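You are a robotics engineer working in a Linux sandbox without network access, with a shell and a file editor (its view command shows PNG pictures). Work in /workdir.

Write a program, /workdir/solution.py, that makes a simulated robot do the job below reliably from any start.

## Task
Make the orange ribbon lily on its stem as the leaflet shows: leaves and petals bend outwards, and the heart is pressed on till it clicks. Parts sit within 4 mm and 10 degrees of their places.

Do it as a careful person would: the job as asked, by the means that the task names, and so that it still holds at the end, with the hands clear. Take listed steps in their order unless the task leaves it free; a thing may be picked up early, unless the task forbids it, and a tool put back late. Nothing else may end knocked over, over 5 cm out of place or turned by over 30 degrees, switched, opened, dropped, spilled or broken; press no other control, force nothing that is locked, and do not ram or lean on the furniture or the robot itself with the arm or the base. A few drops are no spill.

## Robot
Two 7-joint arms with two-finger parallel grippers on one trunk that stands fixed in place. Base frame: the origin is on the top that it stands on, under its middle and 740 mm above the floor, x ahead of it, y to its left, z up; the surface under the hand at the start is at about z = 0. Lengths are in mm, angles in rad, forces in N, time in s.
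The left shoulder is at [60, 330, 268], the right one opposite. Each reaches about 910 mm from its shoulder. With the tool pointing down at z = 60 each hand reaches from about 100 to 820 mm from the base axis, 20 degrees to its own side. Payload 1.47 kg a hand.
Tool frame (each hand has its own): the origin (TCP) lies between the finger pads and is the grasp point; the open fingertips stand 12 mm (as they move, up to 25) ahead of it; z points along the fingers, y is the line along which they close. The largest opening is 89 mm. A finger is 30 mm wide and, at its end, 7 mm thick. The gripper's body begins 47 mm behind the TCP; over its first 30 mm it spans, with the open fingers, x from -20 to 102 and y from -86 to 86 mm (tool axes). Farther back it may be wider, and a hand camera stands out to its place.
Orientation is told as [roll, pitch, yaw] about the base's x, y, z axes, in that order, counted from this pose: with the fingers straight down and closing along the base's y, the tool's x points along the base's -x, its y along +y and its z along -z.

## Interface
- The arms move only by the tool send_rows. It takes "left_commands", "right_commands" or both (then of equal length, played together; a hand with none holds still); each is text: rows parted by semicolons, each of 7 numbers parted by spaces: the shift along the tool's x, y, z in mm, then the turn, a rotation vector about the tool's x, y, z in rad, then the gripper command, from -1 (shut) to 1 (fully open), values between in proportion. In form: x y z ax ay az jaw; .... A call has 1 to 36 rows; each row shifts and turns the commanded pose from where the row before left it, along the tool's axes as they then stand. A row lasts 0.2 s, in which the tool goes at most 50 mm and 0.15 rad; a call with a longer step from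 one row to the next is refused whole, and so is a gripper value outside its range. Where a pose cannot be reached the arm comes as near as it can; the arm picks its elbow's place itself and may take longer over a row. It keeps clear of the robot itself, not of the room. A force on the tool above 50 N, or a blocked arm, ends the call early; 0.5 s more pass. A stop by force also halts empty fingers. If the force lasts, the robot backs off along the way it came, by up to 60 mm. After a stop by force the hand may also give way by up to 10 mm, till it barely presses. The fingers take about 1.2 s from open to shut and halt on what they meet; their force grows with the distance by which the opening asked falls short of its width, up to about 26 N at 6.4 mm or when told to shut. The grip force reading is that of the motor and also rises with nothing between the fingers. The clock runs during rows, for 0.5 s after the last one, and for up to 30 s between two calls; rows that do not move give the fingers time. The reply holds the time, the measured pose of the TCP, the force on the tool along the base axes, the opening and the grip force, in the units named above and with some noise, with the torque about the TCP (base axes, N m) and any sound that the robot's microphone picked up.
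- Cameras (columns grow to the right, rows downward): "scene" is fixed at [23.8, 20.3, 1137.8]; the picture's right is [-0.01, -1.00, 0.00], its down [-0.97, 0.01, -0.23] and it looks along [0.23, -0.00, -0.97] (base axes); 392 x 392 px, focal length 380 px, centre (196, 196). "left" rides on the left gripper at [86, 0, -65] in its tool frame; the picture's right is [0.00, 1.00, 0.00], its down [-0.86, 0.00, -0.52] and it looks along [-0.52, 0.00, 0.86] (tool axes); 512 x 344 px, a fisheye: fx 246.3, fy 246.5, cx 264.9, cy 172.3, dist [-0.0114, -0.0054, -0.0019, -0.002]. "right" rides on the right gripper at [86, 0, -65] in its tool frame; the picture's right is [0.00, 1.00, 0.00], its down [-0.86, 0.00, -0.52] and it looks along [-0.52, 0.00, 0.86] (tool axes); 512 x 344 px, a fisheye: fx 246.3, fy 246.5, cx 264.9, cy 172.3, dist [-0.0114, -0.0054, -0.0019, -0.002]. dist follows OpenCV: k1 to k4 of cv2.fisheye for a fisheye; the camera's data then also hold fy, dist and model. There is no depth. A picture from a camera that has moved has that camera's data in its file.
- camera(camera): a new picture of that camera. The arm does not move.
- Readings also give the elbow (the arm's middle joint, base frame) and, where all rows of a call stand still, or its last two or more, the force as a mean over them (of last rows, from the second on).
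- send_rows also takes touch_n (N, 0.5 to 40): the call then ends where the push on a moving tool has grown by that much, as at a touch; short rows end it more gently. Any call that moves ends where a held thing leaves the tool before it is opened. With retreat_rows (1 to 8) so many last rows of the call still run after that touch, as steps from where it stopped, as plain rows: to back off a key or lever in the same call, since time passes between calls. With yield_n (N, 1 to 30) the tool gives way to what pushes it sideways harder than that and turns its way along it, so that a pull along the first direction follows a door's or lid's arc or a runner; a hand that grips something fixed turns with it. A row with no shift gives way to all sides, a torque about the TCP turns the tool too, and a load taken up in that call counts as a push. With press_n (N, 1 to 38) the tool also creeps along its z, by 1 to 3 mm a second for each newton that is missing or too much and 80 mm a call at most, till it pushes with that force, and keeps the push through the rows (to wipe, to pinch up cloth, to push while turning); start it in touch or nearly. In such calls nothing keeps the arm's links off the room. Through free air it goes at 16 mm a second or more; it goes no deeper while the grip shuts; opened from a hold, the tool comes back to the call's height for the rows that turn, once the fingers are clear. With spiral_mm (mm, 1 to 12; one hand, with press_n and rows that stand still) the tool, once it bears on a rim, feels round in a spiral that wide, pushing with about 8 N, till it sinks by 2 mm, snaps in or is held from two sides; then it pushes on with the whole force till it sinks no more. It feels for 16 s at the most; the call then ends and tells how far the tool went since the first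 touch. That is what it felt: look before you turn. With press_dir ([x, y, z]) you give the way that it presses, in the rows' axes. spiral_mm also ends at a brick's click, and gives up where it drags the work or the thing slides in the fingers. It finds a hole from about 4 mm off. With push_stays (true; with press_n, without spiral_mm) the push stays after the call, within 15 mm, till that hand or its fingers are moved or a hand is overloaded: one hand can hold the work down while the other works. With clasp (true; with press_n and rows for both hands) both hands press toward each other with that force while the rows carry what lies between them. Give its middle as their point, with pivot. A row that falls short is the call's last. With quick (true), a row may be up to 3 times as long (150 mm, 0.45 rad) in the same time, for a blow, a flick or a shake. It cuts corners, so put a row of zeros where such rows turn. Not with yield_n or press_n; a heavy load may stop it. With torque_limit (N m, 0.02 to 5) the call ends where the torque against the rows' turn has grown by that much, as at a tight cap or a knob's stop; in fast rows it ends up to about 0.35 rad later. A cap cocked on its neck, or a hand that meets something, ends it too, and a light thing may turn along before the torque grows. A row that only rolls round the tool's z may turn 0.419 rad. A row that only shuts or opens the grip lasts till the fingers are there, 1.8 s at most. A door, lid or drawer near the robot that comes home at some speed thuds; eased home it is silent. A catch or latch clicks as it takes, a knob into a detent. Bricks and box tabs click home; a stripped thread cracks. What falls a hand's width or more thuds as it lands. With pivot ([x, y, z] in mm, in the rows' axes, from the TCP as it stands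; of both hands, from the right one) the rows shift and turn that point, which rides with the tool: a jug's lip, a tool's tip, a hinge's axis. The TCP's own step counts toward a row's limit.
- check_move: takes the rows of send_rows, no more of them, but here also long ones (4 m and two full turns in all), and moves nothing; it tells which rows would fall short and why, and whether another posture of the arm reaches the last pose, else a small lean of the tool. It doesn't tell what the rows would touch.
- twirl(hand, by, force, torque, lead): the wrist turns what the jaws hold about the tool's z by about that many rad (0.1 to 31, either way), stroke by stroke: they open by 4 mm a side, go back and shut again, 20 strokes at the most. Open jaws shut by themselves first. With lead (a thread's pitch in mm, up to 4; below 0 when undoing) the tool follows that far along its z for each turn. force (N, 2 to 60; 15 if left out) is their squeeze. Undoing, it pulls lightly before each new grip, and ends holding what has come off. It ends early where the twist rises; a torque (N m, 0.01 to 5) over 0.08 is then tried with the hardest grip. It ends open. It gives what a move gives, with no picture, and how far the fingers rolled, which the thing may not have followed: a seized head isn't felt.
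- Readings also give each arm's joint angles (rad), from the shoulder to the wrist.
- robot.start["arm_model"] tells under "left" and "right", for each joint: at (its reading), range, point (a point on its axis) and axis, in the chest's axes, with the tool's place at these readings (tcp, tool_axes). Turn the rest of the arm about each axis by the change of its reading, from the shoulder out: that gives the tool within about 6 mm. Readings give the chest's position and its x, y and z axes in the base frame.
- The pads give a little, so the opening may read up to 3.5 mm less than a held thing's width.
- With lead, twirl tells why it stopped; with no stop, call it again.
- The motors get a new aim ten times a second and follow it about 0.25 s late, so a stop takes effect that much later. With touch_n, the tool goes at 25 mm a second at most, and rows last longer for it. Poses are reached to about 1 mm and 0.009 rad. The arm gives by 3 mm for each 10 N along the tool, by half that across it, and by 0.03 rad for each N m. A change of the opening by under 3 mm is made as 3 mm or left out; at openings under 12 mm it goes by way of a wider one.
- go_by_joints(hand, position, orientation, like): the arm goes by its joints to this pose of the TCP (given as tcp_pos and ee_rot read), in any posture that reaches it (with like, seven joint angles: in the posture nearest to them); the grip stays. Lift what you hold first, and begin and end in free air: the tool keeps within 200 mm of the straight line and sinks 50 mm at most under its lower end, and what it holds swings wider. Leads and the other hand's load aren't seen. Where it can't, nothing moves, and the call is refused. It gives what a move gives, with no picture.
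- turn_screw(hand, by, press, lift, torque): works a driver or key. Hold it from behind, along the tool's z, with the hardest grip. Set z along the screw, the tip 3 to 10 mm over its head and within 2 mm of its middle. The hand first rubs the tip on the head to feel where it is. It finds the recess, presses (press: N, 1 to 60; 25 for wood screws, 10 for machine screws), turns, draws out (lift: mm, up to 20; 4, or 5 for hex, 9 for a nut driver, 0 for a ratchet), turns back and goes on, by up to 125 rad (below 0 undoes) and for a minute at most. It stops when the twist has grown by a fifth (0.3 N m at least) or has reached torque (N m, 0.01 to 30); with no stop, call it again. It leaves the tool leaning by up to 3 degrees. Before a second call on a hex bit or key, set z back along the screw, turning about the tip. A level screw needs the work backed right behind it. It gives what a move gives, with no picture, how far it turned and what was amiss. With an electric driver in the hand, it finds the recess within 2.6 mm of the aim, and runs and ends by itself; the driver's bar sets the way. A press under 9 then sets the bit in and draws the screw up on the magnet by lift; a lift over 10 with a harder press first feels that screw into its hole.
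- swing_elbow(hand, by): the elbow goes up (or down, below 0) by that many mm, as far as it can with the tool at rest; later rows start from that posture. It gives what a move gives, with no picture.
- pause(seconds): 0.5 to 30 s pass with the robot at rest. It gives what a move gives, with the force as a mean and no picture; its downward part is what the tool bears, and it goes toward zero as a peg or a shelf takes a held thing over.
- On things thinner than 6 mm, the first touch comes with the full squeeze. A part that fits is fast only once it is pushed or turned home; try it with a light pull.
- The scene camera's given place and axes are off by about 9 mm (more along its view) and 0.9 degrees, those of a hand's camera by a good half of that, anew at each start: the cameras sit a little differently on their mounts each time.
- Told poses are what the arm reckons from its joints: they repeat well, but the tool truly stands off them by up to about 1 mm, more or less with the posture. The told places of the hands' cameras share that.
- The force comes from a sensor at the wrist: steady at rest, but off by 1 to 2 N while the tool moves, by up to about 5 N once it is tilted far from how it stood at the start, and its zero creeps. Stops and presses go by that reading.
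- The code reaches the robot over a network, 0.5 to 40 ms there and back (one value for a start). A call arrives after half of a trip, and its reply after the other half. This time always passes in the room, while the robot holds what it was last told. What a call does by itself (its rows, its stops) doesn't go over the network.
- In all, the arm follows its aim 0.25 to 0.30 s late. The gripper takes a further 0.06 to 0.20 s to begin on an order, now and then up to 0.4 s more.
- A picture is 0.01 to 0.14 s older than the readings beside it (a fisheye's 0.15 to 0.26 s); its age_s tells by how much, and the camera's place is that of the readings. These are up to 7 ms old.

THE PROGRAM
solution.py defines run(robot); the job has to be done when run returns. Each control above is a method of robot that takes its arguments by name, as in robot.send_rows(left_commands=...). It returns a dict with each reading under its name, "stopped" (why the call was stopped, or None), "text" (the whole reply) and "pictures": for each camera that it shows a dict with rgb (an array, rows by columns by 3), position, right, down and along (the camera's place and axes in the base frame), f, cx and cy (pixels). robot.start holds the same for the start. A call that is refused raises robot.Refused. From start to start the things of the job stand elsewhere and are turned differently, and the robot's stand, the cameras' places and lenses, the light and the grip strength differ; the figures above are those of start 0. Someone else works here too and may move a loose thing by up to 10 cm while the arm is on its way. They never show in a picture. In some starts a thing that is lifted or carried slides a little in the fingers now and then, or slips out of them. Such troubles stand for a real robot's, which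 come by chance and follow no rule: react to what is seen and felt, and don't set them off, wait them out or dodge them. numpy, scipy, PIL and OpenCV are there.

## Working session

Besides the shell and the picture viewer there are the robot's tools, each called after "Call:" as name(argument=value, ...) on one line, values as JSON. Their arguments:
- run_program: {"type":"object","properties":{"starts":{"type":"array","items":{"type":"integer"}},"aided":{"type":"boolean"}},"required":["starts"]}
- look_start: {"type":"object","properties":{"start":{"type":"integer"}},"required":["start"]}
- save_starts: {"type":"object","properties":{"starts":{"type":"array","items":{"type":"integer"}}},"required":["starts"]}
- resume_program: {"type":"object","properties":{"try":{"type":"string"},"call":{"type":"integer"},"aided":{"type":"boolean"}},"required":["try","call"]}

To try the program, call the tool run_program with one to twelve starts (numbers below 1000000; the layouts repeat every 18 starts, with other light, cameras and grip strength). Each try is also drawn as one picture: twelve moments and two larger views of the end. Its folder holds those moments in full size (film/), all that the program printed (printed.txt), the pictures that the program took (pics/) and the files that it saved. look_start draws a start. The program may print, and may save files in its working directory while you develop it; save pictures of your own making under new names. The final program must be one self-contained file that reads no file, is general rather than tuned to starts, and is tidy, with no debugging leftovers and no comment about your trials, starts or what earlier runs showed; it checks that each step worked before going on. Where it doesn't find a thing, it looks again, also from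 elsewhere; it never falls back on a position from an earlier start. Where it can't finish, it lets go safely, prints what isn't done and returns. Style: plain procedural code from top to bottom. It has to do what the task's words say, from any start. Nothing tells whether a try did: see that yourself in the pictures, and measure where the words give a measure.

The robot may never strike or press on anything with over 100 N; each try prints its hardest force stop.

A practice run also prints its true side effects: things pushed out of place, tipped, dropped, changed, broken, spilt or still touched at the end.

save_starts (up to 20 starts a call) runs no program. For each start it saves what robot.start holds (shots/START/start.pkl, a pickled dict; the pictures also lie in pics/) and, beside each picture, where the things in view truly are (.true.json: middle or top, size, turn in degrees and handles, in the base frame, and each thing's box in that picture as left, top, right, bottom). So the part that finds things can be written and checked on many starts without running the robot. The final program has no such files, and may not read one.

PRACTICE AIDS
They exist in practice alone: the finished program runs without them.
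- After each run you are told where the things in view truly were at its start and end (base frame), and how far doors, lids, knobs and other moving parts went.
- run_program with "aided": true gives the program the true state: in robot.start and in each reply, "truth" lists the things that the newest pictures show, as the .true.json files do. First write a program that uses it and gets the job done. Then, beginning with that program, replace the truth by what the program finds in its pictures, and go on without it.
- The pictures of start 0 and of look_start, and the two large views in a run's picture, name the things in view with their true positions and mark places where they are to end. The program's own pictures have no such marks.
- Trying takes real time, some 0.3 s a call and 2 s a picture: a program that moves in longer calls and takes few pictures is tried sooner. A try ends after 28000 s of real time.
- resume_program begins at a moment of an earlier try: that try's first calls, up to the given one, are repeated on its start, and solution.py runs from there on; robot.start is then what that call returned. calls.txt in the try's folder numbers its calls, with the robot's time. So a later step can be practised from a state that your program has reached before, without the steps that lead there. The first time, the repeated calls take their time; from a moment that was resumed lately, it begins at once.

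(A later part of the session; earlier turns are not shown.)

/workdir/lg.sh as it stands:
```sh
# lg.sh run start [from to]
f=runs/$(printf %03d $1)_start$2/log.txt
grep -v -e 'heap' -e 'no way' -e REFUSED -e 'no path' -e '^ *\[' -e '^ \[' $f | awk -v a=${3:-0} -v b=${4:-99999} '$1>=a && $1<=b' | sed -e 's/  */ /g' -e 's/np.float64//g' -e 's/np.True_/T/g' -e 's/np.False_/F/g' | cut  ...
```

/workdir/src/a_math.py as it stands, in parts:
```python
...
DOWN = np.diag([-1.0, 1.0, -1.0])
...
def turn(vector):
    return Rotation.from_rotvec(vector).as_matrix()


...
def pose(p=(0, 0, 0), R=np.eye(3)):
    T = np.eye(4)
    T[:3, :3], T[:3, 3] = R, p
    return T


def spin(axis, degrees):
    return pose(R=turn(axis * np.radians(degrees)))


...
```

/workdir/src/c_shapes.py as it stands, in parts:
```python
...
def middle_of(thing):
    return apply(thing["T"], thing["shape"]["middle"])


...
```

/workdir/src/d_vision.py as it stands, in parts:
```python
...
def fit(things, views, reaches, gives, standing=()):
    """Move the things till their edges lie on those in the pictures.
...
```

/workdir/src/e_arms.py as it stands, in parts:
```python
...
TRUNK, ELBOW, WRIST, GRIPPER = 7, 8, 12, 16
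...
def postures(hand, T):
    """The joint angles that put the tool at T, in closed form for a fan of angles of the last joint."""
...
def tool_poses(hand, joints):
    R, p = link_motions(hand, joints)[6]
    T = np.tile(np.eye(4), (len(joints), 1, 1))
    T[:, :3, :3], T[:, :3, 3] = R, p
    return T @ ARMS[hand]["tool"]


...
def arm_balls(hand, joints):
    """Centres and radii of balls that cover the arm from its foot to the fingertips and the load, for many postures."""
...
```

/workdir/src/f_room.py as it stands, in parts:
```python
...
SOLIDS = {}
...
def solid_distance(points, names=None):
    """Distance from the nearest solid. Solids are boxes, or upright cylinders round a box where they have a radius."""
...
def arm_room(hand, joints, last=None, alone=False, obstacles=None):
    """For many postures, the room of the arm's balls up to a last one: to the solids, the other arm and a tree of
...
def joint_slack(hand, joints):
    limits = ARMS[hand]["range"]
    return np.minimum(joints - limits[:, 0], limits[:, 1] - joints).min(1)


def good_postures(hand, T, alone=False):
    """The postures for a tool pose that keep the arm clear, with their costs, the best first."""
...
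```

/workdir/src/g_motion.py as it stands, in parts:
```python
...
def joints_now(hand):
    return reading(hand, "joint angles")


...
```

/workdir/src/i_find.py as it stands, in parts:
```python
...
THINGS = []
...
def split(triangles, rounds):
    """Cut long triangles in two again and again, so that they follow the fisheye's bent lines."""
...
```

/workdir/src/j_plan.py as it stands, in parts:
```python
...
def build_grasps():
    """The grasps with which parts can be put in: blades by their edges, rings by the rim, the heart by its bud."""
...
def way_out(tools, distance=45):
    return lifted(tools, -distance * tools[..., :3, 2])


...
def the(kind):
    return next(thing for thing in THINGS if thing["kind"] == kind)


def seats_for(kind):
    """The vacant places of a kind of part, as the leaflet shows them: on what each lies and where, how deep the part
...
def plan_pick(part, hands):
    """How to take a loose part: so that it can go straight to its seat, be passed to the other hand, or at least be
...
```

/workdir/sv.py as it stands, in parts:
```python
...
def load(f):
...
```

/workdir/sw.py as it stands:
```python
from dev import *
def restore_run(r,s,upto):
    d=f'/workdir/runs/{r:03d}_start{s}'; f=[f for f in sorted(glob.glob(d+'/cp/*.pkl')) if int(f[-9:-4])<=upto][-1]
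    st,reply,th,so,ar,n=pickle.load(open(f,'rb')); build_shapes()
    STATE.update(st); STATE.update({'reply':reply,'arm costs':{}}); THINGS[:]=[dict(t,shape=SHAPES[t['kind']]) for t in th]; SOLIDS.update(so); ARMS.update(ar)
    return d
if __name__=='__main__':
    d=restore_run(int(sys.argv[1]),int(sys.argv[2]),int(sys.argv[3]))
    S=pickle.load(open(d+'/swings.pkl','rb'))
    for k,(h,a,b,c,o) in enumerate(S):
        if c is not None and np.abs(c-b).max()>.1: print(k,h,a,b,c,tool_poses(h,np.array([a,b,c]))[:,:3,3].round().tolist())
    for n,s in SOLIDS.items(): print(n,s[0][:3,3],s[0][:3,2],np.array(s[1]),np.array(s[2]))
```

```bash
cd /workdir; export OMP_NUM_THREADS=1 OPENBLAS_NUM_THREADS=1; cat src/e_arms.py; cat > t9.py <<'E'
from sw import *
def why(hand,T):
    J=postures(hand,T); print('  at',T[:3,3],T[:3,2],T[:3,0],'postures',len(J),'good',len(good_postures(hand,T)[0]),'alone',len(good_postures(hand,T,True)[0]))
    if len(J):
        room,own=arm_room(hand,J,GRIPPER); sl=joint_slack(hand,J); m=np.minimum(np.minimum(room-8,own-15),200*(sl-.08)); 
        for k in np.argsort(-m)[:2]: print('    ',J[k],room[k].round(),own[k].round(),sl[k].round(2))
for r,s,n,kind,c in ((14,9,634,'small ring',(194,307)),(14,14,566,'upright petal',(88,-203))):
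    restore_run(r,s,n); build_grasps()
    p=min(THINGS,key=lambda t:np.linalg.norm(middle_of(t)[:2]-c)); p['failures']=0
    for hands in (['left'],['right']):
        plan=plan_pick(p,hands); print(kind,hands,plan and plan['cost'])
        if plan:
            T=p['T']@plan['tool']; why(plan['hand'],T); why(plan['hand'],way_out(T))
    print(joints_now('left'),joints_now('right'))
restore_run(14,1,320); 
for s in seats_for('long leaf'): print(s['T'])
for yaw in range(0,360,45): why('left',pose((251,-114,217))@spin(Z,yaw)@pose(R=DOWN))
E
python t9.py
```

```text
# ---------------------------------------------------------------- the arms' joints and bulk

ARMS = {}
TRUNK, ELBOW, WRIST, GRIPPER = 7, 8, 12, 16


def read_arms(start):
    chest = np.array(start["chest position"], float)
    for hand in HANDS:
        told = start["arm_model"][hand]
        ARMS[hand] = dict(at=np.array(told["at"]), range=np.array(told["range"]), axis=unit(np.array(told["axis"])),
                          point=np.array(told["point"]) + chest,
                          tool=frame(np.array(told["tcp"]) + chest, told["tool_axes"][2], told["tool_axes"][0]))


def link_motions(hand, joints):
    """For many postures, how each link has turned and shifted since the start."""
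    arm = ARMS[hand]
    R, p = np.eye(3)[None], np.zeros((1, 3))
    motions = []
    for axis, point, angle in zip(arm["axis"], arm["point"], (joints - arm["at"]).T):
        step = turn(angle[:, None] * axis)
        R, p = R @ step, p + times(R, point - step @ point)
        motions.append((R, p))
    return motions


def cone_turns(axis, a, b, cosine):
    """Both turns about the axis after which the scalar product of a and b has this value."""
    along_a, along_b = np.sum(a * axis, -1), np.sum(b * axis, -1)
    size = np.linalg.norm(np.cross(axis, a), axis=-1) * np.linalg.norm(np.cross(axis, b), axis=-1)
    with np.errstate(invalid="ignore"):
        spread = np.arccos((cosine - along_a * along_b) / (size + 1e-12))
    middle = angle_about(axis, a, b)
    return np.concatenate([middle + spread, middle - spread])


def postures(hand, T):
    """The joint angles that put the tool at T, in closed form for a fan of angles of the last joint."""
    arm = ARMS[hand]
    a, p = arm["axis"], arm["point"]
    G = T @ inverse(arm["tool"])
    t7 = np.linspace(*arm["range"][6], 90) - arm["at"][6]
    R6 = G[:3, :3] @ turn(-t7[:, None] * a[6])
    reach = apply(G, p[6]) + R6 @ (p[4] - p[6]) - p[1]
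    fore, upper = p[4] - p[3], p[1] - p[3]
    t4 = cone_turns(a[3], fore, upper, (fore @ fore + upper @ upper - np.sum(reach ** 2, 1)) / 2)
    keep = np.flatnonzero(np.isfinite(t4))
    t4, t7, R6, reach = t4[keep], t7[keep % 90], R6[keep % 90], unit(reach[keep % 90])
    if not len(keep):
        return np.zeros((0, 7))
    R4 = turn(t4[:, None] * a[3])
    bent = unit(R4 @ fore - upper)
    normal = unit(np.cross(bent, reach))
    R3 = turn(normal * angle_about(normal, bent, reach)[:, None])
    swing = cone_turns(reach, times(R3, R4 @ a[4]), R6 @ a[5], 0.0)
    keep = np.flatnonzero(np.isfinite(swing))
    if not len(keep):
        return np.zeros((0, 7))
    rows = keep % len(t4)
    R3 = turn(reach[rows] * swing[keep, None]) @ R3[rows]
    wrist = (R3 @ R4[rows]).transpose(0, 2, 1) @ R6[rows]
    t5 = angle_about(a[4], a[5], wrist @ a[5])
    t6 = -angle_about(a[5], a[4], a[4] @ wrist)
    t2 = np.nan_to_num(cone_turns(a[1], a[2], a[0], R3 @ a[2] @ a[0]))
    R3, R2 = np.concatenate([R3, R3]), turn(t2[:, None] * a[1])
    t1 = angle_about(a[0], R2 @ a[2], R3 @ a[2])
    t3 = -angle_about(a[2], a[0] @ R2, a[0] @ R3)
    joints = np.column_stack([t1, t2, t3, np.tile(np.column_stack([t4[rows], t5, t6, t7[rows]]), (2, 1))])
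    joints = (joints + arm["at"] + np.pi) % (2 * np.pi) - np.pi
    return joints[np.all((joints > arm["range"][:, 0]) & (joints < arm["range"][:, 1]), 1)]


def tool_poses(hand, joints):
    R, p = link_motions(hand, joints)[6]
    T = np.tile(np.eye(4), (len(joints), 1, 1))
    T[:, :3, :3], T[:, :3, 3] = R, p
    return T @ ARMS[hand]["tool"]


def hand_balls(opening):
    y, tip = opening / 2, fingertip(opening)
    balls = [((0, 0, -247), 62), ((0, 0, -190), 58), ((0, 0, -135), 58), ((-45, 0, -98), 28), ((55, 0, -115), 40),
             ((91, 0, -78), 33)]
    finger = [((0, 24, -95), 45), ((3, 28, -62), 35), ((0, y + 30, tip - 66), 22), ((0, y + 10, tip - 50), 22),
              ((0, y + 5, tip - 26), 18), ((8, y + 4, tip - 8), 12), ((-8, y + 4, tip - 8), 12)]
    return balls + finger + [((x, -y, z), radius) for (x, y, z), radius in finger]


def arm_balls(hand, joints):
    """Centres and radii of balls that cover the arm from its foot to the fingertips and the load, for many postures."""
    arm = ARMS[hand]
    shoulder, upper, elbow, wrist = arm["point"][1:5]
    forearm = arm["axis"][4] * np.sign(arm["axis"][4] @ (wrist - elbow))
    rise = arm["axis"][2] * np.sign(arm["axis"][2] @ (elbow - shoulder))
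    balls = [(0, shoulder * (1, 1, share), 70) for share in (0.1, 0.4, 0.7)]
    balls += [(1, shoulder + rise * along, 75) for along in (0, 90, 180, 270)] + [(2, elbow, 90)]
    balls += [(3, wrist - forearm * back, radius) for back, radius in ((300, 70), (230, 60), (160, 55), (90, 60), (0, 70))]
    carried = hand_balls(STATE[hand]["opening"])
    if STATE[hand]["load"]:
        part, grip = STATE[hand]["load"]
        carried = hand_balls(reading(hand, "opening")) + [(p, 9) for p in apply(grip, part["shape"]["beads"])]
    balls += [(6, apply(arm["tool"], p), radius) for p, radius in carried]
    links, points, radii = map(np.array, zip(*balls))
    R, p = (np.stack(np.broadcast_arrays(*motion), 1)[:, links] for motion in zip(*link_motions(hand, joints)))
    return times(R, points) + p, radii.astype(float)
small ring ['left'] 5.740078191106176
  at [192.94 307.53  32.67] [-0.37  0.15 -0.92] [ 0.86 -0.31 -0.4 ] postures 141 good 96 alone 96
     [-1.72 -0.89  1.72  2.68 -2.29 -0.99  1.96] 41.0 39.0 0.48
     [-1.74 -0.82  1.76  2.67 -2.34 -0.94  2.02] 53.0 39.0 0.49
  at [209.68 301.    73.92] [-0.37  0.15 -0.92] [ 0.86 -0.31 -0.4 ] postures 149 good 110 alone 110
     [-1.61  1.74  1.78  2.82 -1.08  2.06  1.  ] 88.0 52.0 0.32
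     [-1.64  1.59  1.79  2.84 -1.04  1.93  0.93] 88.0 52.0 0.32
small ring ['right'] 10.076526675973327
  at [193.29 308.05  32.68] [-0.25  0.32 -0.91] [ 0.59 -0.7  -0.41] postures 48 good 0 alone 17
     [-2.25 -0.79 -2.67  1.69  0.05  0.5   2.02] -65.0 261.0 0.39
     [-2.19 -0.77 -2.74  1.69  0.16  0.5   1.96] -65.0 261.0 0.32
  at [204.62 293.74  73.81] [-0.25  0.32 -0.91] [ 0.59 -0.7  -0.41] postures 47 good 0 alone 30
     [-2.33 -0.69 -2.61  1.74  0.05  0.56  2.02] -66.0 260.0 0.45
     [-2.4  -0.72 -2.53  1.74 -0.05  0.56  2.09] -66.0 260.0 0.53
[ 0.32 -0.24 -0.15  2.77 -0.04  1.12 -2.02] [-1.7  -0.84  0.44  2.12  0.33  1.8   2.52]
upright petal ['left'] 17.730065373472215
  at [ 104.47 -227.84   29.24] [-0.3  -0.16 -0.94] [ 0.47 -0.88  0.  ] postures 86 good 26 alone 48
     [ 0.36  1.11  1.18  1.92 -0.97  0.8   0.86] 12.0 256.0 0.94
     [ 0.4   1.02  1.1   1.93 -0.84  0.72  0.79] 12.0 256.0 1.04
  at [ 118.07 -220.64   71.53] [-0.3  -0.16 -0.94] [ 0.47 -0.88  0.  ] postures 82 good 0 alone 52
     [ 0.29  1.01  1.24  1.95 -0.84  0.84  0.79] 6.0 256.0 1.05
     [ 0.33  0.92  1.17  1.96 -0.72  0.77  0.72] 6.0 255.0 1.14
upright petal ['right'] None
[ 0.52  0.64  0.75  1.92  0.33  0.82 -0.44] [-1.7  -0.85  0.44  2.13  0.34  1.8   2.52]
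[[ -0.4    0.91  -0.   266.93]
 [ -0.91  -0.4   -0.   -79.6 ]
 [ -0.     0.     1.    42.99]
 [  0.     0.     0.     1.  ]]
  at [ 251. -114.  217.] [ 0.  0. -1.] [-1.  0.  0.] postures 91 good 0 alone 51
     [ 0.45  1.97  2.5   1.89 -1.81  2.53 -1.13] 1.0 208.0 0.09
     [ 2.96 -0.36 -1.67  1.99 -0.39  1.14 -1.68] 1.0 254.0 0.09
  at [ 251. -114.  217.] [ 0.  0. -1.] [-0.71 -0.71  0.  ] postures 91 good 0 alone 53
     [ 2.98 -0.32 -1.69  1.99 -0.35  1.13 -0.93] 1.0 254.0 0.08
     [ 2.96 -0.41 -1.64  1.99 -0.45  1.16 -0.86] 1.0 255.0 0.1
  at [ 251. -114.  217.] [ 0.  0. -1.] [-0. -1.  0.] postures 84 good 0 alone 41
     [ 0.42  1.95  2.47  1.89 -1.78  2.51  0.45] 1.0 230.0 0.11
     [ 2.99 -0.28 -1.73  2.   -0.31  1.12 -0.17] 1.0 254.0 0.06
  at [ 251. -114.  217.] [ 0.  0. -1.] [ 0.71 -0.71  0.  ] postures 80 good 0 alone 47
     [ 0.51  2.01  2.56  1.9  -1.88  2.59  1.2 ] 1.0 213.0 0.05
     [ 2.97 -0.33 -1.69  1.99 -0.36  1.13  0.65] 1.0 254.0 0.08
  at [ 251. -114.  217.] [ 0.  0. -1.] [ 1. -0.  0.] postures 94 good 0 alone 56
     [ 0.39  1.93  2.44  1.88 -1.75  2.48  2.02] 1.0 216.0 0.13
     [ 2.99 -0.29 -1.72  2.   -0.32  1.12  1.41] 1.0 254.0 0.07
  at [ 251. -114.  217.] [ 0.  0. -1.] [0.71 0.71 0.  ] postures 89 good 0 alone 53
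     [ 0.49  2.    2.54  1.89 -1.86  2.58  2.78] 1.0 193.0 0.06
     [ 2.97 -0.34 -1.68  1.99 -0.37  1.14  2.23] 1.0 254.0 0.08
  at [ 251. -114.  217.] [ 0.  0. -1.] [0. 1. 0.] postures 82 good 0 alone 42
     [ 0.47  1.98  2.52  1.89 -1.84  2.56 -2.71] 1.0 170.0 0.08
     [ 2.98 -0.3  -1.71  2.   -0.33  1.12  2.99] 1.0 254.0 0.07
  at [ 251. -114.  217.] [ 0.  0. -1.] [-0.71  0.71  0.  ] postures 90 good 0 alone 50
     [ 0.31  1.86  2.34  1.88 -1.66  2.38 -1.89] 1.0 230.0 0.2
     [ 0.16  1.67  2.16  1.88 -1.48  2.16 -1.89] 1.0 250.0 0.39
```

```bash
cd /workdir; c() { sed -e 's/  */ /g' -e 's/np.float64//g' -e 's/np.True_/T/g' -e 's/np.False_/F/g' | cut -c1-${1:-170}; }; w() { awk -v a=$3 -v b=$4 '$1>=a && $1<=b' runs/$(printf %03d $1)_start$2/log.txt | grep -v heap | c $5; }; w 14 2 1107 1400 200; export OMP_NUM_THREADS=1; python - <<'E'
from sw import *
for n in (76,1107,1241,1346):
    restore_run(14,2,n); print(n,[(t['kind'],t['T'][:3,3].round(1),np.degrees(np.arctan2(t['T'][1,0],t['T'][0,0])).round(1)) for t in THINGS if 'rack' in t['kind'] or t['kind']=='upright petal'])
E
```

```text
 1107 1395 measure 0.7 0.65 [129. 120. 92. 131.] part [-0.23 -0.67 -0.13] 2.6 seat [-0.13 -0.95 -0.53] 0.5
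 1107 1395 sits (T, T) [0.29 0.07 0.4 ] [ 0.14 1.69 -1.26]
 1107 1395 PART upright petal [ 465.18 -173.55 8.2 ] 0
 1120 1415 refit upright petal 0.87 [2.58 3.3 ] [ 464.53 -173.49 8.7 ]
 1120 1415 above -1.36
 1120 1424 plan ('right', False, (31.5), (6.1), array([-0.17, 0.01, -0.98]))
 1126 1430 still there upright petal 0.76 [203. 261.] [-0.65 0.78 -0.21]
 1131 1433 touched 0 [0.79 0.31 1.98]
 1132 1434 at grasp [-0.01 -0.29 0.76] [-0.01 0.16 0.81] 12.8 13.0
 1133 1436 gripped [ 2.91 -1.01 0.56] 4.5 6.1 26.3
 1134 1437 holding right 3.8 None
 1136 1441 REFUSED go_by_joints it found no way there; nothing moved
 1158 1476 refit upright petal 0.88 [13.07 31.5 ] [208.08 -59.08 106.77]
 1158 1477 take over 3.8 ((24.8), (24.5), array([-0.97, -0.08, -0.24]))
 1167 1492 still there upright petal 0.89 [125. 136.] [-0.58 0.01 -0.94]
 1172 1496 at grasp [-0.07 -0.59 0.5 ] [ 0.05 0.09 -0.04] 30.7 31.0
 1173 1498 gripped [ 0.23 1.23 -0.16] 24.0 24.5 27.6
 1175 1500 holding left 24.0 10.6
 1176 1505 no path right [ 1.79 -1.08 -0.77 2.73 2.6 -0.6 -0.61] [-1.73 -0.86 0.45 2.12 0.35 1.81 2.51] (array([39.28, 45.66]), array([ 61.21, 157.14]))
 1184 1519 REFUSED go_by_joints it found no way there; nothing moved
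 1189 1524 still there flower 0.73 [233. 314.] [0.64 1.51 1.06]
 1202 1538 measure 0.68 0.76 [ 94. 124. 152. 124. 59. 180.] part [ 0.53 -2.19 -0.46] 4.0 seat [ 0.82 1.72 -0.17] 0.7
 1223 1563 feel 0 0 0 15 -0.1 -0.1 12.9 -0.2 0.2 0.1|0.1 -0.5 2.3 -1.2 0.9 0.4|0.3 -0.7 1.6 -0.6 0.8 0.7|-0.0 -0.4 0.7 -0.3 0.4 1.2|0.1 -0.5 0.6 -1.1 0.7 3.3
 1227 1566 measure 0.58 0.71 [109. 151. 55. 216.] part [-0.25 1.1 1.39] 2.5 seat [-0.14 0.41 0.63] 0.7
 1227 1566 sits (F, T) [ 0.21 0.37 -0.64] [-0.15 0.28 0.63]
 1241 1577 measure 0.39 0.67 [104. 91. 83. 66. 112. 164.] part [-0.43 -1.49 0.43] 2.2 seat [-0.64 -1.09 1.39] 0.4
 1241 1577 sits (F, T) [-1.23 -0.29 -1.39] [0.21 0.21 0.31]
 1241 1577 PART upright petal [464.12 -54.99 10.97] 0
 1254 1596 refit upright petal 0.89 [ 6.44 45.59] [458.79 -54.86 3.2 ]
 1254 1596 above 0.0
 1254 1601 plan None
 1254 1602 PART upright petal [ 295.68 -107.69 37.55] slot 0
 1266 1624 refit upright petal 0.83 [13.99 3.03] [ 283.3 -101.48 38.46]
 1266 1624 STOCK
 1346 1697 PART upright petal [459.05 -54.22 3.23] 0
 1358 1719 refit upright petal 0.92 [0.71 1.85] [458.92 -54.84 3.17]
 1358 1719 above 0.11
 1358 1727 plan ('right', False, (9.1), (6.4), array([ 0., 0., -1.]))
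 1364 1732 still there upright petal 0.91 [196. 210.] [ 0.08 -0.23 -0.6 ]
 1366 1734 touched 2.5 [-3.18 -0.08 4.92]
 1367 1735 at grasp [0.09 0.59 4.34] [-3. 0.41 3.33] 13.1 13.0
 1368 1736 gripped [ 0.84 -0.47 2.12] 4.5 6.4 25.7
 1369 1737 STOPPED send_rows stopped in row 5 (right hand): the held thing left the tool; the commanded pose is now the measured one
 1369 1737 SOUND ['heard: thud']
 1369 1737 SLIPPED OUT upright petal [455.05 -57.03 49.47]
76 [('mixed rack', array([ 331.8, -135. ,   -0.2]), np.float64(2.8)), ('wide rack', array([356.1, 389.8,   0.5]), np.float64(-0.1)), ('upright petal', array([ 283.7, -108.2,    4. ]), np.float64(1.8)), ('upright petal', array([ 286.4, -166.5,    4. ]), np.float64(3.0)), ('upright petal', array([ 468.2, -208.1,    0. ]), np.float64(165.1)), ('upright petal', array([472.3, -88.8,   3.3]), np.float64(173.8))]
1107 [('mixed rack', array([ 331.8, -135. ,   -0.2]), np.float64(2.8)), ('wide rack', array([356.1, 389.8,   0.5]), np.float64(-0.1)), ('upright petal', array([ 283.7, -108.2,    4. ]), np.float64(1.8)), ('upright petal', array([ 286.4, -166.5,    4. ]), np.float64(3.0)), ('upright petal', array([ 468.2, -208.1,    0. ]), np.float64(165.1)), ('upright petal', array([472.3, -88.8,   3.3]), np.float64(173.8))]
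1241 [('mixed rack', array([ 331.8, -135. ,   -0.2]), np.float64(2.8)), ('wide rack', array([356.1, 389.8,   0.5]), np.float64(-0.1)), ('upright petal', array([ 283.7, -108.2,    4. ]), np.float64(1.8)), ('upright petal', array([ 286.4, -166.5,    4. ]), np.float64(3.0)), ('upright petal', array([335.9,  89.7, 150.1]), np.float64(-132.8)), ('upright petal', array([472.3, -88.8,   3.3]), np.float64(173.8))]
1346 [('wide rack', array([356.2, 389.9,   0.4]), np.float64(-0.0)), ('mixed rack', array([ 317.6, -131.6,    0.6]), np.float64(-0.2)), ('upright petal', array([466.4, -89.1,   2.9]), np.float64(162.9)), ('upright petal', array([ 271. , -102.8,    4. ]), np.float64(-1.0)), ('upright petal', array([ 271. , -160.7,    4. ]), np.float64(-0.2))]
```

```bash
cd /workdir; export OMP_NUM_THREADS=1; cat > t9.py <<'E'
from sw import *
from sv import load
restore_run(14,2,1107); A=dict(the('mixed rack')); restore_run(14,2,1346); B=dict(the('mixed rack'))
for f in sorted(glob.glob('runs/014_start2/shots/01[012]*.pkl')):
    if not 1100<int(f.split('/')[-1][:5])<1270: continue
    views=load(f)[0]
    print(f.split('/')[-1],[ (v['hand'][0],[fit([dict(t)],[dict(v)],(2,1.5),[(.01,.01,.3,1,1,1)])[0,0].astype(int).tolist() for t in (A,B)]) for v in views])
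S=pickle.load(open('runs/014_start2/swings.pkl','rb'))
restore_run(14,2,1107)
for k,(h,a,b,c,o) in enumerate(S):
    if c is not None and abs(c[0]-1.79)<.03 and abs(c[4]-2.6)<.03: K=k
for k in range(K-4,K+16):
    h,a,b,c,o=S[k]; print(k,h,b,None if c is None else np.abs(c-b).max().round(2),tool_poses(h,b[None])[0,:3,3].round(), None if c is None else (arm_balls(h,np.linspace(a,c,20))[0][:,7:,2]-arm_balls(h,a[None])[1][7:]).min().round())
E
python t9.py
```

```text
01107_measure.pkl [('r', [[330, 369], [97, 322]]), ('l', [[274, 426], [107, 429]])]
01120_refit.pkl [('r', [[271, 348], [26, 329]]), ('r', [[527, 696], [82, 663]]), ('r', [[403, 636], [56, 623]])]
01158_refit.pkl [('l', [[96, 655], [387, 688]]), ('l', [[39, 352], [187, 358]]), ('l', [[182, 637], [503, 650]])]
01202_measure.pkl [('r', [[137, 522], [414, 522]]), ('r', [[40, 123], [108, 119]]), ('l', [[88, 403], [237, 418]])]
01227_measure.pkl [('r', [[38, 123], [96, 118]]), ('l', [[118, 513], [258, 509]])]
01241_measure.pkl [('r', [[37, 117], [103, 115]]), ('r', [[139, 461], [384, 455]]), ('r', [[38, 347], [185, 356]])]
01254_refit.pkl [('r', [[135, 364], [317, 373]]), ('r', [[136, 681], [576, 641]]), ('r', [[144, 601], [531, 577]])]
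01266_refit.pkl [('r', [[132, 745], [463, 743]]), ('r', [[82, 542], [315, 581]]), ('r', [[133, 682], [363, 708]])]Traceback (most recent call last):
  File "/workdir/t9.py", line 12, in <module>
    for k in range(K-4,K+16):
                   ^
NameError: name 'K' is not defined. Did you mean: 'k'?
```

```bash
cd /workdir; export OMP_NUM_THREADS=1; cat > t9.py <<'E'
from sw import *
S=pickle.load(open('runs/014_start2/swings.pkl','rb'))
restore_run(14,2,1107)
K=[k for k,(h,a,b,c,o) in enumerate(S) if h=='right' and np.linalg.norm(tool_poses(h,a[None])[0,:3,3]-(470,-208,60))<50][-1]
for k in range(K-2,K+14):
    h,a,b,c,o=S[k]; 
    if c is None: print(k,h,'refused',tool_poses(h,np.array([a,b]))[:,:3,3].round().tolist()); continue
    C,r=arm_balls(h,np.linspace(a,c,20)); d=solid_distance(C[:,7:],['mixed rack'])-r[7:]
    print(k,h,b,np.abs(c-b).max().round(2),tool_poses(h,np.array([a,b]))[:,:3,3].round().tolist(),d.min().round(),d.min(0).argmin()+7)
E
python t9.py; sed -n 1126,1160p runs/014_start2/calls.txt | tr '\n' ';'
```

```text
298 right [ 0.15  0.32  0.02  2.03  0.34  1.06 -0.45] 0.01 [[431.0, -183.0, 87.0], [497.0, -193.0, 91.0]] 38.0 31
299 right [ 0.19  0.24  0.05  2.11  0.11  1.12 -0.49] 0.01 [[497.0, -192.0, 91.0], [455.0, -208.0, 98.0]] 56.0 25
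300 right [ 0.43  0.24  0.06  2.14 -0.24  0.94 -0.65] 0.07 [[454.0, -208.0, 98.0], [472.0, -150.0, 94.0]] 58.0 24
301 right [0.41 0.13 0.05 2.26 0.09 0.99 1.74] 0.09 [[471.0, -150.0, 93.0], [407.0, -140.0, 95.0]] 51.0 31
302 right [0.38 0.27 0.01 2.12 0.09 0.91 1.96] 0.01 [[407.0, -141.0, 93.0], [475.0, -144.0, 83.0]] 50.0 31
303 right [ 1.12 -0.32 -0.47  2.46  1.33  0.33  0.65] 0.03 [[468.0, -145.0, 102.0], [450.0, -11.0, 285.0]] 81.0 25
304 right refused [[452.0, -9.0, 285.0], [200.0, -60.0, 150.0]]
305 right [ 1.49 -0.59 -0.7   2.63  1.95  0.01  0.  ] 0.07 [[452.0, -9.0, 285.0], [387.0, -38.0, 245.0]] 180.0 18
306 right [ 1.85 -0.85 -0.93  2.79  2.57 -0.3  -0.65] 0.12 [[388.0, -36.0, 244.0], [200.0, -60.0, 150.0]] 99.0 18
307 left [-0.84 -0.8   0.33  2.36 -0.53  1.14  1.61] 0.01 [[230.0, 519.0, 399.0], [312.0, 576.0, 438.0]] 430.0 7
308 left [ 0.01 -0.75  0.22  2.58 -1.39  0.47  0.69] 0.0 [[310.0, 577.0, 437.0], [492.0, 273.0, 430.0]] 440.0 21
309 left [ 0.88 -0.73  0.09  2.83 -2.23 -0.2  -0.2 ] 0.03 [[493.0, 275.0, 431.0], [177.0, 1.0, 230.0]] 181.0 24
310 left [ 0.95 -0.52  0.01  2.75 -2.3  -0.2  -0.24] 0.07 [[178.0, 0.0, 230.0], [182.0, -5.0, 192.0]] 142.0 24
311 left [ 0.86 -0.9  -0.26  2.93 -1.87 -0.52 -0.27] 0.03 [[182.0, -6.0, 192.0], [164.0, 17.0, 314.0]] 143.0 24
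312 left [ 0.68 -0.16  0.07  2.2  -0.81  0.55  0.45] 0.01 [[164.0, 16.0, 314.0], [490.0, -12.0, 327.0]] 267.0 25
313 left [0.51 0.57 0.4  1.48 0.25 1.62 1.17] 0.02 [[491.0, -12.0, 327.0], [320.0, -93.0, 184.0]] 129.0 24
1126 1752.9 s camera;1127 1755.6 s send_rows;1128 1756.7 s send_rows;1129 1757.9 s send_rows;1130 1759.0 s send_rows;1131 1760.1 s send_rows;1132 1761.3 s send_rows;1133 1763.6 s send_rows;1134 1765.3 s send_rows;1135 1767.2 s send_rows;1136 1769.5 s go_by_joints;1137 1770.9 s go_by_joints;1138 1772.5 s go_by_joints;1139 1773.7 s send_rows;1140 1775.8 s send_rows;1141 1780.5 s go_by_joints;1142 1783.1 s go_by_joints;1143 1785.6 s go_by_joints;1144 1786.6 s go_by_joints;1145 1788.0 s send_rows;1146 1788.0 s camera;1147 1790.1 s send_rows;1148 1792.8 s go_by_joints;1149 1794.8 s go_by_joints;1150 1796.8 s go_by_joints;1151 1797.8 s go_by_joints;1152 1798.9 s send_rows;1153 1798.9 s camera;1154 1802.2 s go_by_joints;1155 1803.7 s go_by_joints;1156 1805.0 s go_by_joints;1157 1806.3 s send_rows;1158 1806.3 s camera;1159 1812.3 s send_rows;1160 1817.5 s go_by_joints;
```

```bash
cd /workdir; export OMP_NUM_THREADS=1; sh lg.sh 14 1 1255 1295 170 | grep -e measure -e sits;  sh lg.sh 14 1 1440 1480 170 | grep -e measure -e sits; python sv.py 75 400 14/2:1241m 14/1:1292m 14/1:1477m
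```

```text
 1277 1624 measure 0.53 0.69 [122. 111. 105. 125.] part [-0.5 -0.4 -0.27] 1.5 seat [-0.22 -0.38 0.11] 0.6
 1277 1624 sits (F, T) [ 0.27 -0.34 -0.11] [-0.36 -0.25 0.45]
 1292 1636 measure 0.41 0.75 [121. 123. 97. 169. 159. 164.] part [-1.04 0.08 1.56] 1.2 seat [-0.22 -0.29 0.1 ] 0.5
 1292 1636 sits (F, T) [ 0.2 -0.31 -0.1 ] [ 0.22 -0.02 0.44]
 1444 1829 measure 0.69 0.57 [114. 136. 102. 63. 76. 143.] part [ 0.89 -0.92 -0.62] 1.2 seat [ 0.44 0.4 -0.61] 0.4
 1465 1852 measure 0.59 0.61 [ 87. 68. 91. 124.] part [-0.23 -0.8 -0.18] 2.0 seat [ 0.22 -0.26 0.52] 0.3
 1465 1852 sits (F, T) [ 0.12 -0.32 -0.52] [-0.05 0.11 0.22]
 1477 1861 measure 0.31 0.66 [112. 115. 69. 153. 103. 94.] part [-0.72 0.92 -0.19] 0.6 seat [-0.25 0.48 -0.1 ] 0.6
 1477 1861 sits (F, T) [-0.08 0.54 0.1 ] [-0.11 -0.28 0.5 ]
```

View /workdir/v/a.png

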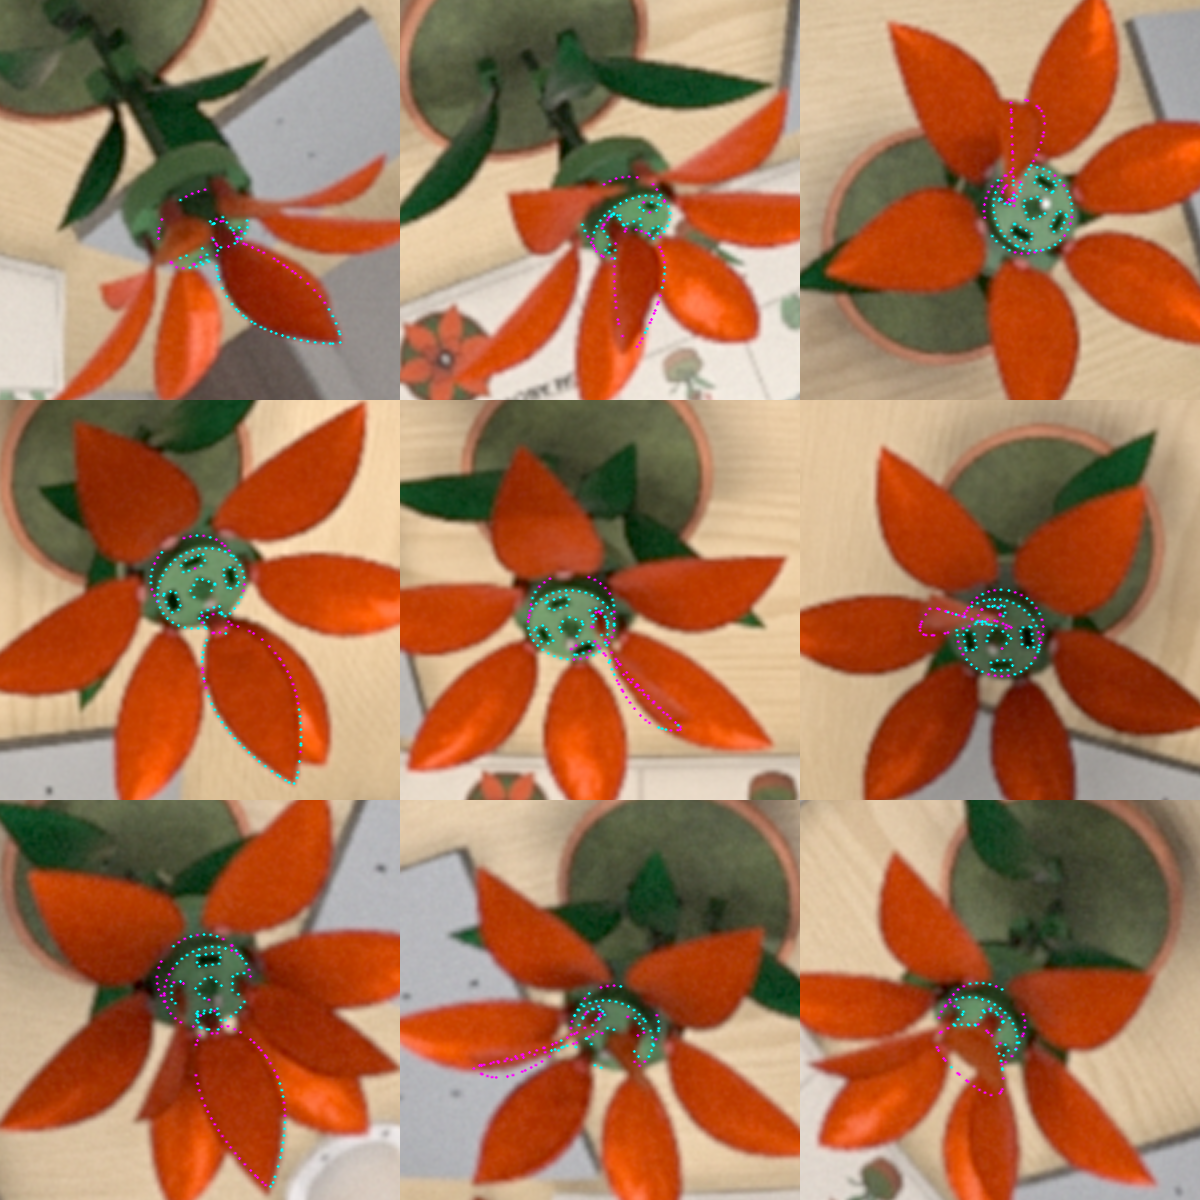

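```bash
cd /workdir; export OMP_NUM_THREADS=1; cat ed.py; cat > t9.py <<'E'
from sw import *
restore_run(14,2,76)
for p,yaw in (((230,520,400),.7),((300,620,400),.7),((330,620,380),.7),((360,600,380),.7),((380,580,420),.7),((300,650,450),.9),((350,640,350),.8)):
    J,c=good_postures('left',pose(p,turn(Z*yaw)@DOWN),True); C,r=arm_balls('left',J[:1]); print(p,J[0],c[0].round(2),(C[0,:,1]-r).min().round(),C[0,7].round(),(C[0,:,1]+r).max().round())
for i in (0,1,2,4,5,8,9,14):
    restore_run(14,i,80); print(i,[(np.round(s[1]),np.round(s[2])) for n,s in SOLIDS.items() if 'clutter' in n], SOLIDS['wall'][1][0].round())
E
python t9.py
```

```text
def sub(f,*pairs):
    s=open('/workdir/src/'+f).read()
    for a,b in zip(pairs[::2],pairs[1::2]):
        assert s.count(a)==1,(f,a,s.count(a))
        s=s.replace(a,b)
    open('/workdir/src/'+f,'w').write(s)
def between(f,a,b,new):
    s=open('/workdir/src/'+f).read(); i=s.index(a); j=s.index(b,i) if b else len(s)
    open('/workdir/src/'+f,'w').write(s[:i]+new+s[j:])
(230, 520, 400) [-1.73 -0.86  0.45  2.12  0.35  1.81  2.51] 0.48 53.0 [113. 145. 495.] 599.0
(300, 620, 400) [-1.75 -0.43  0.65  1.86  0.25  1.63  2.71] 0.36 145.0 [106. 254. 552.] 699.0
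(330, 620, 380) [-1.92 -0.45  0.84  1.86  0.33  1.59  2.71] 0.45 145.0 [130. 253. 547.] 699.0
(360, 600, 380) [ 0.77 -0.7  -1.    1.81 -0.58  1.72 -2.64] 0.5 255.0 [-28. 478. 511.] 679.0
(380, 580, 420) [ 0.84 -0.59 -1.01  1.67 -0.51  1.79 -2.64] 0.45 255.0 [ -0. 464. 527.] 659.0
(300, 650, 450) [ 0.71 -0.65 -1.    1.55 -0.58  1.92 -2.64] 0.47 255.0 [-29. 465. 518.] 718.0
(350, 640, 350) [ 0.73 -0.68 -1.1   1.85 -0.6   1.64 -2.64] 0.52 255.0 [-32. 476. 511.] 714.0
0 [(array([  21., -711.,  -55.]), array([ 268., -481.,  116.])), (array([ 126., -697.,  -55.]), array([ 324., -511.,  122.])), (array([ 405., -892.,  -55.]), array([ 563., -663.,  212.])), (array([ 436., -921.,  -55.]), array([ 546., -811.,  179.])), (array([  34., -715.,  -55.]), array([ 144., -604.,   62.])), (array([ 241., -599.,  -55.]), array([ 351., -489.,  103.])), (array([  85., -744.,  -55.]), array([ 301., -562.,  114.])), (array([ -14., -665.,  -55.]), array([ 200., -532.,  110.])), (array([ 390., -880.,  -55.]), array([ 522., -697.,  223.])), (array([ -29., -766.,  -55.]), array([  96., -624.,   61.]))] 674.0
1 [(array([  21., -711.,  -55.]), array([ 268., -481.,  116.])), (array([ 126., -697.,  -55.]), array([ 324., -511.,  122.])), (array([ 405., -892.,  -55.]), array([ 563., -663.,  212.])), (array([ 436., -921.,  -55.]), array([ 546., -811.,  179.])), (array([  34., -715.,  -55.]), array([ 144., -604.,   62.])), (array([ 241., -599.,  -55.]), array([ 351., -489.,  103.])), (array([  85., -744.,  -55.]), array([ 301., -562.,  114.])), (array([ -14., -665.,  -55.]), array([ 200., -532.,  110.])), (array([ 390., -880.,  -55.]), array([ 522., -697.,  223.])), (array([ -29., -766.,  -55.]), array([  96., -624.,   61.])), (array([  45., -839.,  -55.]), array([ 349., -640.,  115.])), (array([ -24., -762.,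  -55.]), array([ 163., -639.,   65.]))] 715.0
2 [(array([  21., -711.,  -55.]), array([ 268., -481.,  116.])), (array([ 126., -697.,  -55.]), array([ 324., -511.,  122.])), (array([ 405., -892.,  -55.]), array([ 563., -663.,  212.])), (array([ 436., -921.,  -55.]), array([ 546., -811.,  179.])), (array([  34., -715.,  -55.]), array([ 144., -604.,   62.])), (array([ 241., -599.,  -55.]), array([ 351., -489.,  103.])), (array([  85., -744.,  -55.]), array([ 301., -562.,  114.])), (array([ -14., -665.,  -55.]), array([ 200., -532.,  110.])), (array([ 390., -880.,  -55.]), array([ 522., -697.,  223.])), (array([ -29., -766.,  -55.]), array([  96., -624.,   61.])), (array([  45., -839.,  -55.]), array([ 349., -640.,  115.])), (array([ -24., -762.,  -55.]), array([ 163., -639.,   65.]))] 720.0
4 [(array([  21., -711.,  -55.]), array([ 268., -481.,  116.])), (array([ 126., -697.,  -55.]), array([ 324., -511.,  122.])), (array([ 405., -892.,  -55.]), array([ 563., -663.,  212.])), (array([ 436., -921.,  -55.]), array([ 546., -811.,  179.])), (array([  34., -715.,  -55.]), array([ 144., -604.,   62.])), (array([ 241., -599.,  -55.]), array([ 351., -489.,  103.])), (array([  85., -744.,  -55.]), array([ 301., -562.,  114.])), (array([ -14., -665.,  -55.]), array([ 200., -532.,  110.])), (array([ 390., -880.,  -55.]), array([ 522., -697.,  223.])), (array([ -29., -766.,  -55.]), array([  96., -624.,   61.])), (array([  45., -839.,  -55.]), array([ 349., -640.,  115.])), (array([ 431., -892.,  -55.]), array([ 565., -749.,  210.])), (array([  41., -612.,  -55.]), array([ 351., -388.,  115.])), (array([ 383., -776.,  -55.]), array([ 576., -547.,  229.])), (array([ 353., -862.,  -55.]), array([ 556., -657.,  191.])), (array([ -51., -615.,  -55.]), array([ 147., -400.,   72.])), (array([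 -72., -494.,  -55.]), array([  65., -383.,   64.]))] 718.0
5 [(array([  21., -711.,  -55.]), array([ 268., -481.,  116.])), (array([ -59., -716.,  -55.]), array([ 183., -482.,   79.])), (array([ 405., -892.,  -55.]), array([ 563., -663.,  212.])), (array([ 436., -921.,  -55.]), array([ 546., -811.,  179.])), (array([ 442., -891.,  -55.]), array([ 553., -780.,  189.])), (array([ 241., -599.,  -55.]), array([ 351., -489.,  103.])), (array([  85., -744.,  -55.]), array([ 301., -562.,  114.])), (array([ -14., -665.,  -55.]), array([ 200., -532.,  110.])), (array([ 390., -880.,  -55.]), array([ 522., -697.,  223.])), (array([ -29., -766.,  -55.]), array([  96., -624.,   61.])), (array([  45., -839.,  -55.]), array([ 349., -640.,  115.])), (array([ 431., -892.,  -55.]), array([ 565., -749.,  210.])), (array([  41., -612.,  -55.]), array([ 351., -388.,  115.])), (array([ 383., -776.,  -55.]), array([ 576., -547.,  229.])), (array([ 353., -862.,  -55.]), array([ 556., -657.,  191.])), (array([ -51., -615.,  -55.]), array([ 147., -400.,   72.])), (array([ -72., -494.,  -55.]), array([  65., -383.,   64.])), (array([ 137., -697.,  -55.]), array([ 328., -511.,  114.])), (array([ 387., -876.,  -55.]), array([ 567., -649.,  217.]))] 726.0
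8 [(array([  21., -711.,  -55.]), array([ 268., -481.,  116.])), (array([ -59., -716.,  -55.]), array([ 183., -482.,   79.])), (array([ 405., -892.,  -55.]), array([ 563., -663.,  212.])), (array([ 436., -921.,  -55.]), array([ 546., -811.,  179.])), (array([ 442., -891.,  -55.]), array([ 553., -780.,  189.])), (array([ 241., -599.,  -55.]), array([ 351., -489.,  103.])), (array([  85., -744.,  -55.]), array([ 301., -562.,  114.])), (array([ -14., -665.,  -55.]), array([ 200., -532.,  110.])), (array([ 390., -880.,  -55.]), array([ 522., -697.,  223.])), (array([  34., -766.,  -55.]), array([ 170., -641.,   62.])), (array([  45., -839.,  -55.]), array([ 349., -640.,  115.])), (array([ 431., -892.,  -55.]), array([ 565., -749.,  210.])), (array([  41., -612.,  -55.]), array([ 351., -388.,  115.])), (array([ 383., -776.,  -55.]), array([ 576., -547.,  229.])), (array([ 353., -862.,  -55.]), array([ 556., -657.,  191.])), (array([ -51., -615.,  -55.]), array([ 147., -400.,   72.])), (array([ -72., -494.,  -55.]), array([  65., -383.,   64.])), (array([ 137., -697.,  -55.]), array([ 328., -511.,  114.])), (array([ 387., -876.,  -55.]), array([ 567., -649.,  217.])), (array([ 197., -716.,  -55.]), array([ 331., -562.,  115.])), (array([ 421., -888.,  -55.]), array([ 558., -697.,  196.]))] 718.0
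9 [(array([  21., -711.,  -55.]), array([ 268., -481.,  116.])), (array([ -59., -716.,  -55.]), array([ 183., -482.,   79.])), (array([ 405., -892.,  -55.]), array([ 563., -663.,  212.])), (array([ 436., -921.,  -55.]), array([ 546., -811.,  179.])), (array([ 442., -891.,  -55.]), array([ 553., -780.,  189.])), (array([ 241., -599.,  -55.]), array([ 351., -489.,  103.])), (array([  85., -744.,  -55.]), array([ 301., -562.,  114.])), (array([ -14., -665.,  -55.]), array([ 200., -532.,  110.])), (array([ 390., -880.,  -55.]), array([ 522., -697.,  223.])), (array([  34., -766.,  -55.]), array([ 170., -641.,   62.])), (array([  45., -839.,  -55.]), array([ 349., -640.,  115.])), (array([ 394., -852.,  -55.]), array([ 558., -710.,  207.])), (array([  41., -612.,  -55.]), array([ 351., -388.,  115.])), (array([ 383., -776.,  -55.]), array([ 576., -547.,  229.])), (array([ 353., -862.,  -55.]), array([ 556., -657.,  191.])), (array([ -51., -615.,  -55.]), array([ 147., -400.,   72.])), (array([ -72., -494.,  -55.]), array([  65., -383.,   64.])), (array([ 137., -697.,  -55.]), array([ 328., -511.,  114.])), (array([ 387., -876.,  -55.]), array([ 567., -649.,  217.])), (array([ 197., -716.,  -55.]), array([ 331., -562.,  115.])), (array([ 421., -888.,  -55.]), array([ 558., -697.,  196.])), (array([ 131., -688.,  -55.]), array([ 335., -487.,  138.])), (array([ -58., -708.,  -55.]), array([ 181., -479.,   70.]))] 725.0
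14 [(array([  21., -711.,  -55.]), array([ 268., -481.,  116.])), (array([ -59., -716.,  -55.]), array([ 183., -482.,   79.])), (array([ 405., -892.,  -55.]), array([ 563., -663.,  212.])), (array([  21., -814.,  -55.]), array([ 144., -704.,   61.])), (array([ 442., -891.,  -55.]), array([ 553., -780.,  189.])), (array([ 241., -599.,  -55.]), array([ 351., -489.,  103.])), (array([  85., -744.,  -55.]), array([ 301., -562.,  114.])), (array([ -14., -665.,  -55.]), array([ 200., -532.,  110.])), (array([ 390., -880.,  -55.]), array([ 522., -697.,  223.])), (array([  34., -766.,  -55.]), array([ 170., -641.,   62.])), (array([  45., -839.,  -55.]), array([ 349., -640.,  115.])), (array([ 394., -852.,  -55.]), array([ 558., -710.,  207.])), (array([  41., -612.,  -55.]), array([ 351., -388.,  115.])), (array([ 383., -776.,  -55.]), array([ 576., -547.,  229.])), (array([ 353., -862.,  -55.]), array([ 556., -657.,  191.])), (array([ -51., -615.,  -55.]), array([ 147., -400.,   72.])), (array([ 428., -924.,  -55.]), array([ 555., -754.,  194.])), (array([ 137., -697.,  -55.]), array([ 328., -511.,  114.])), (array([ 387., -876.,  -55.]), array([ 567., -649.,  217.])), (array([ 197., -716.,  -55.]), array([ 331., -562.,  115.])), (array([ 421., -888.,  -55.]), array([ 558., -697.,  196.])), (array([ 131., -688.,  -55.]), array([ 335., -487.,  138.])), (array([ -58., -708.,  -55.]), array([ 181., -479.,   70.])), (array([  51., -788.,  -55.]), array([ 324., -588.,  119.]))] 730.0
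```

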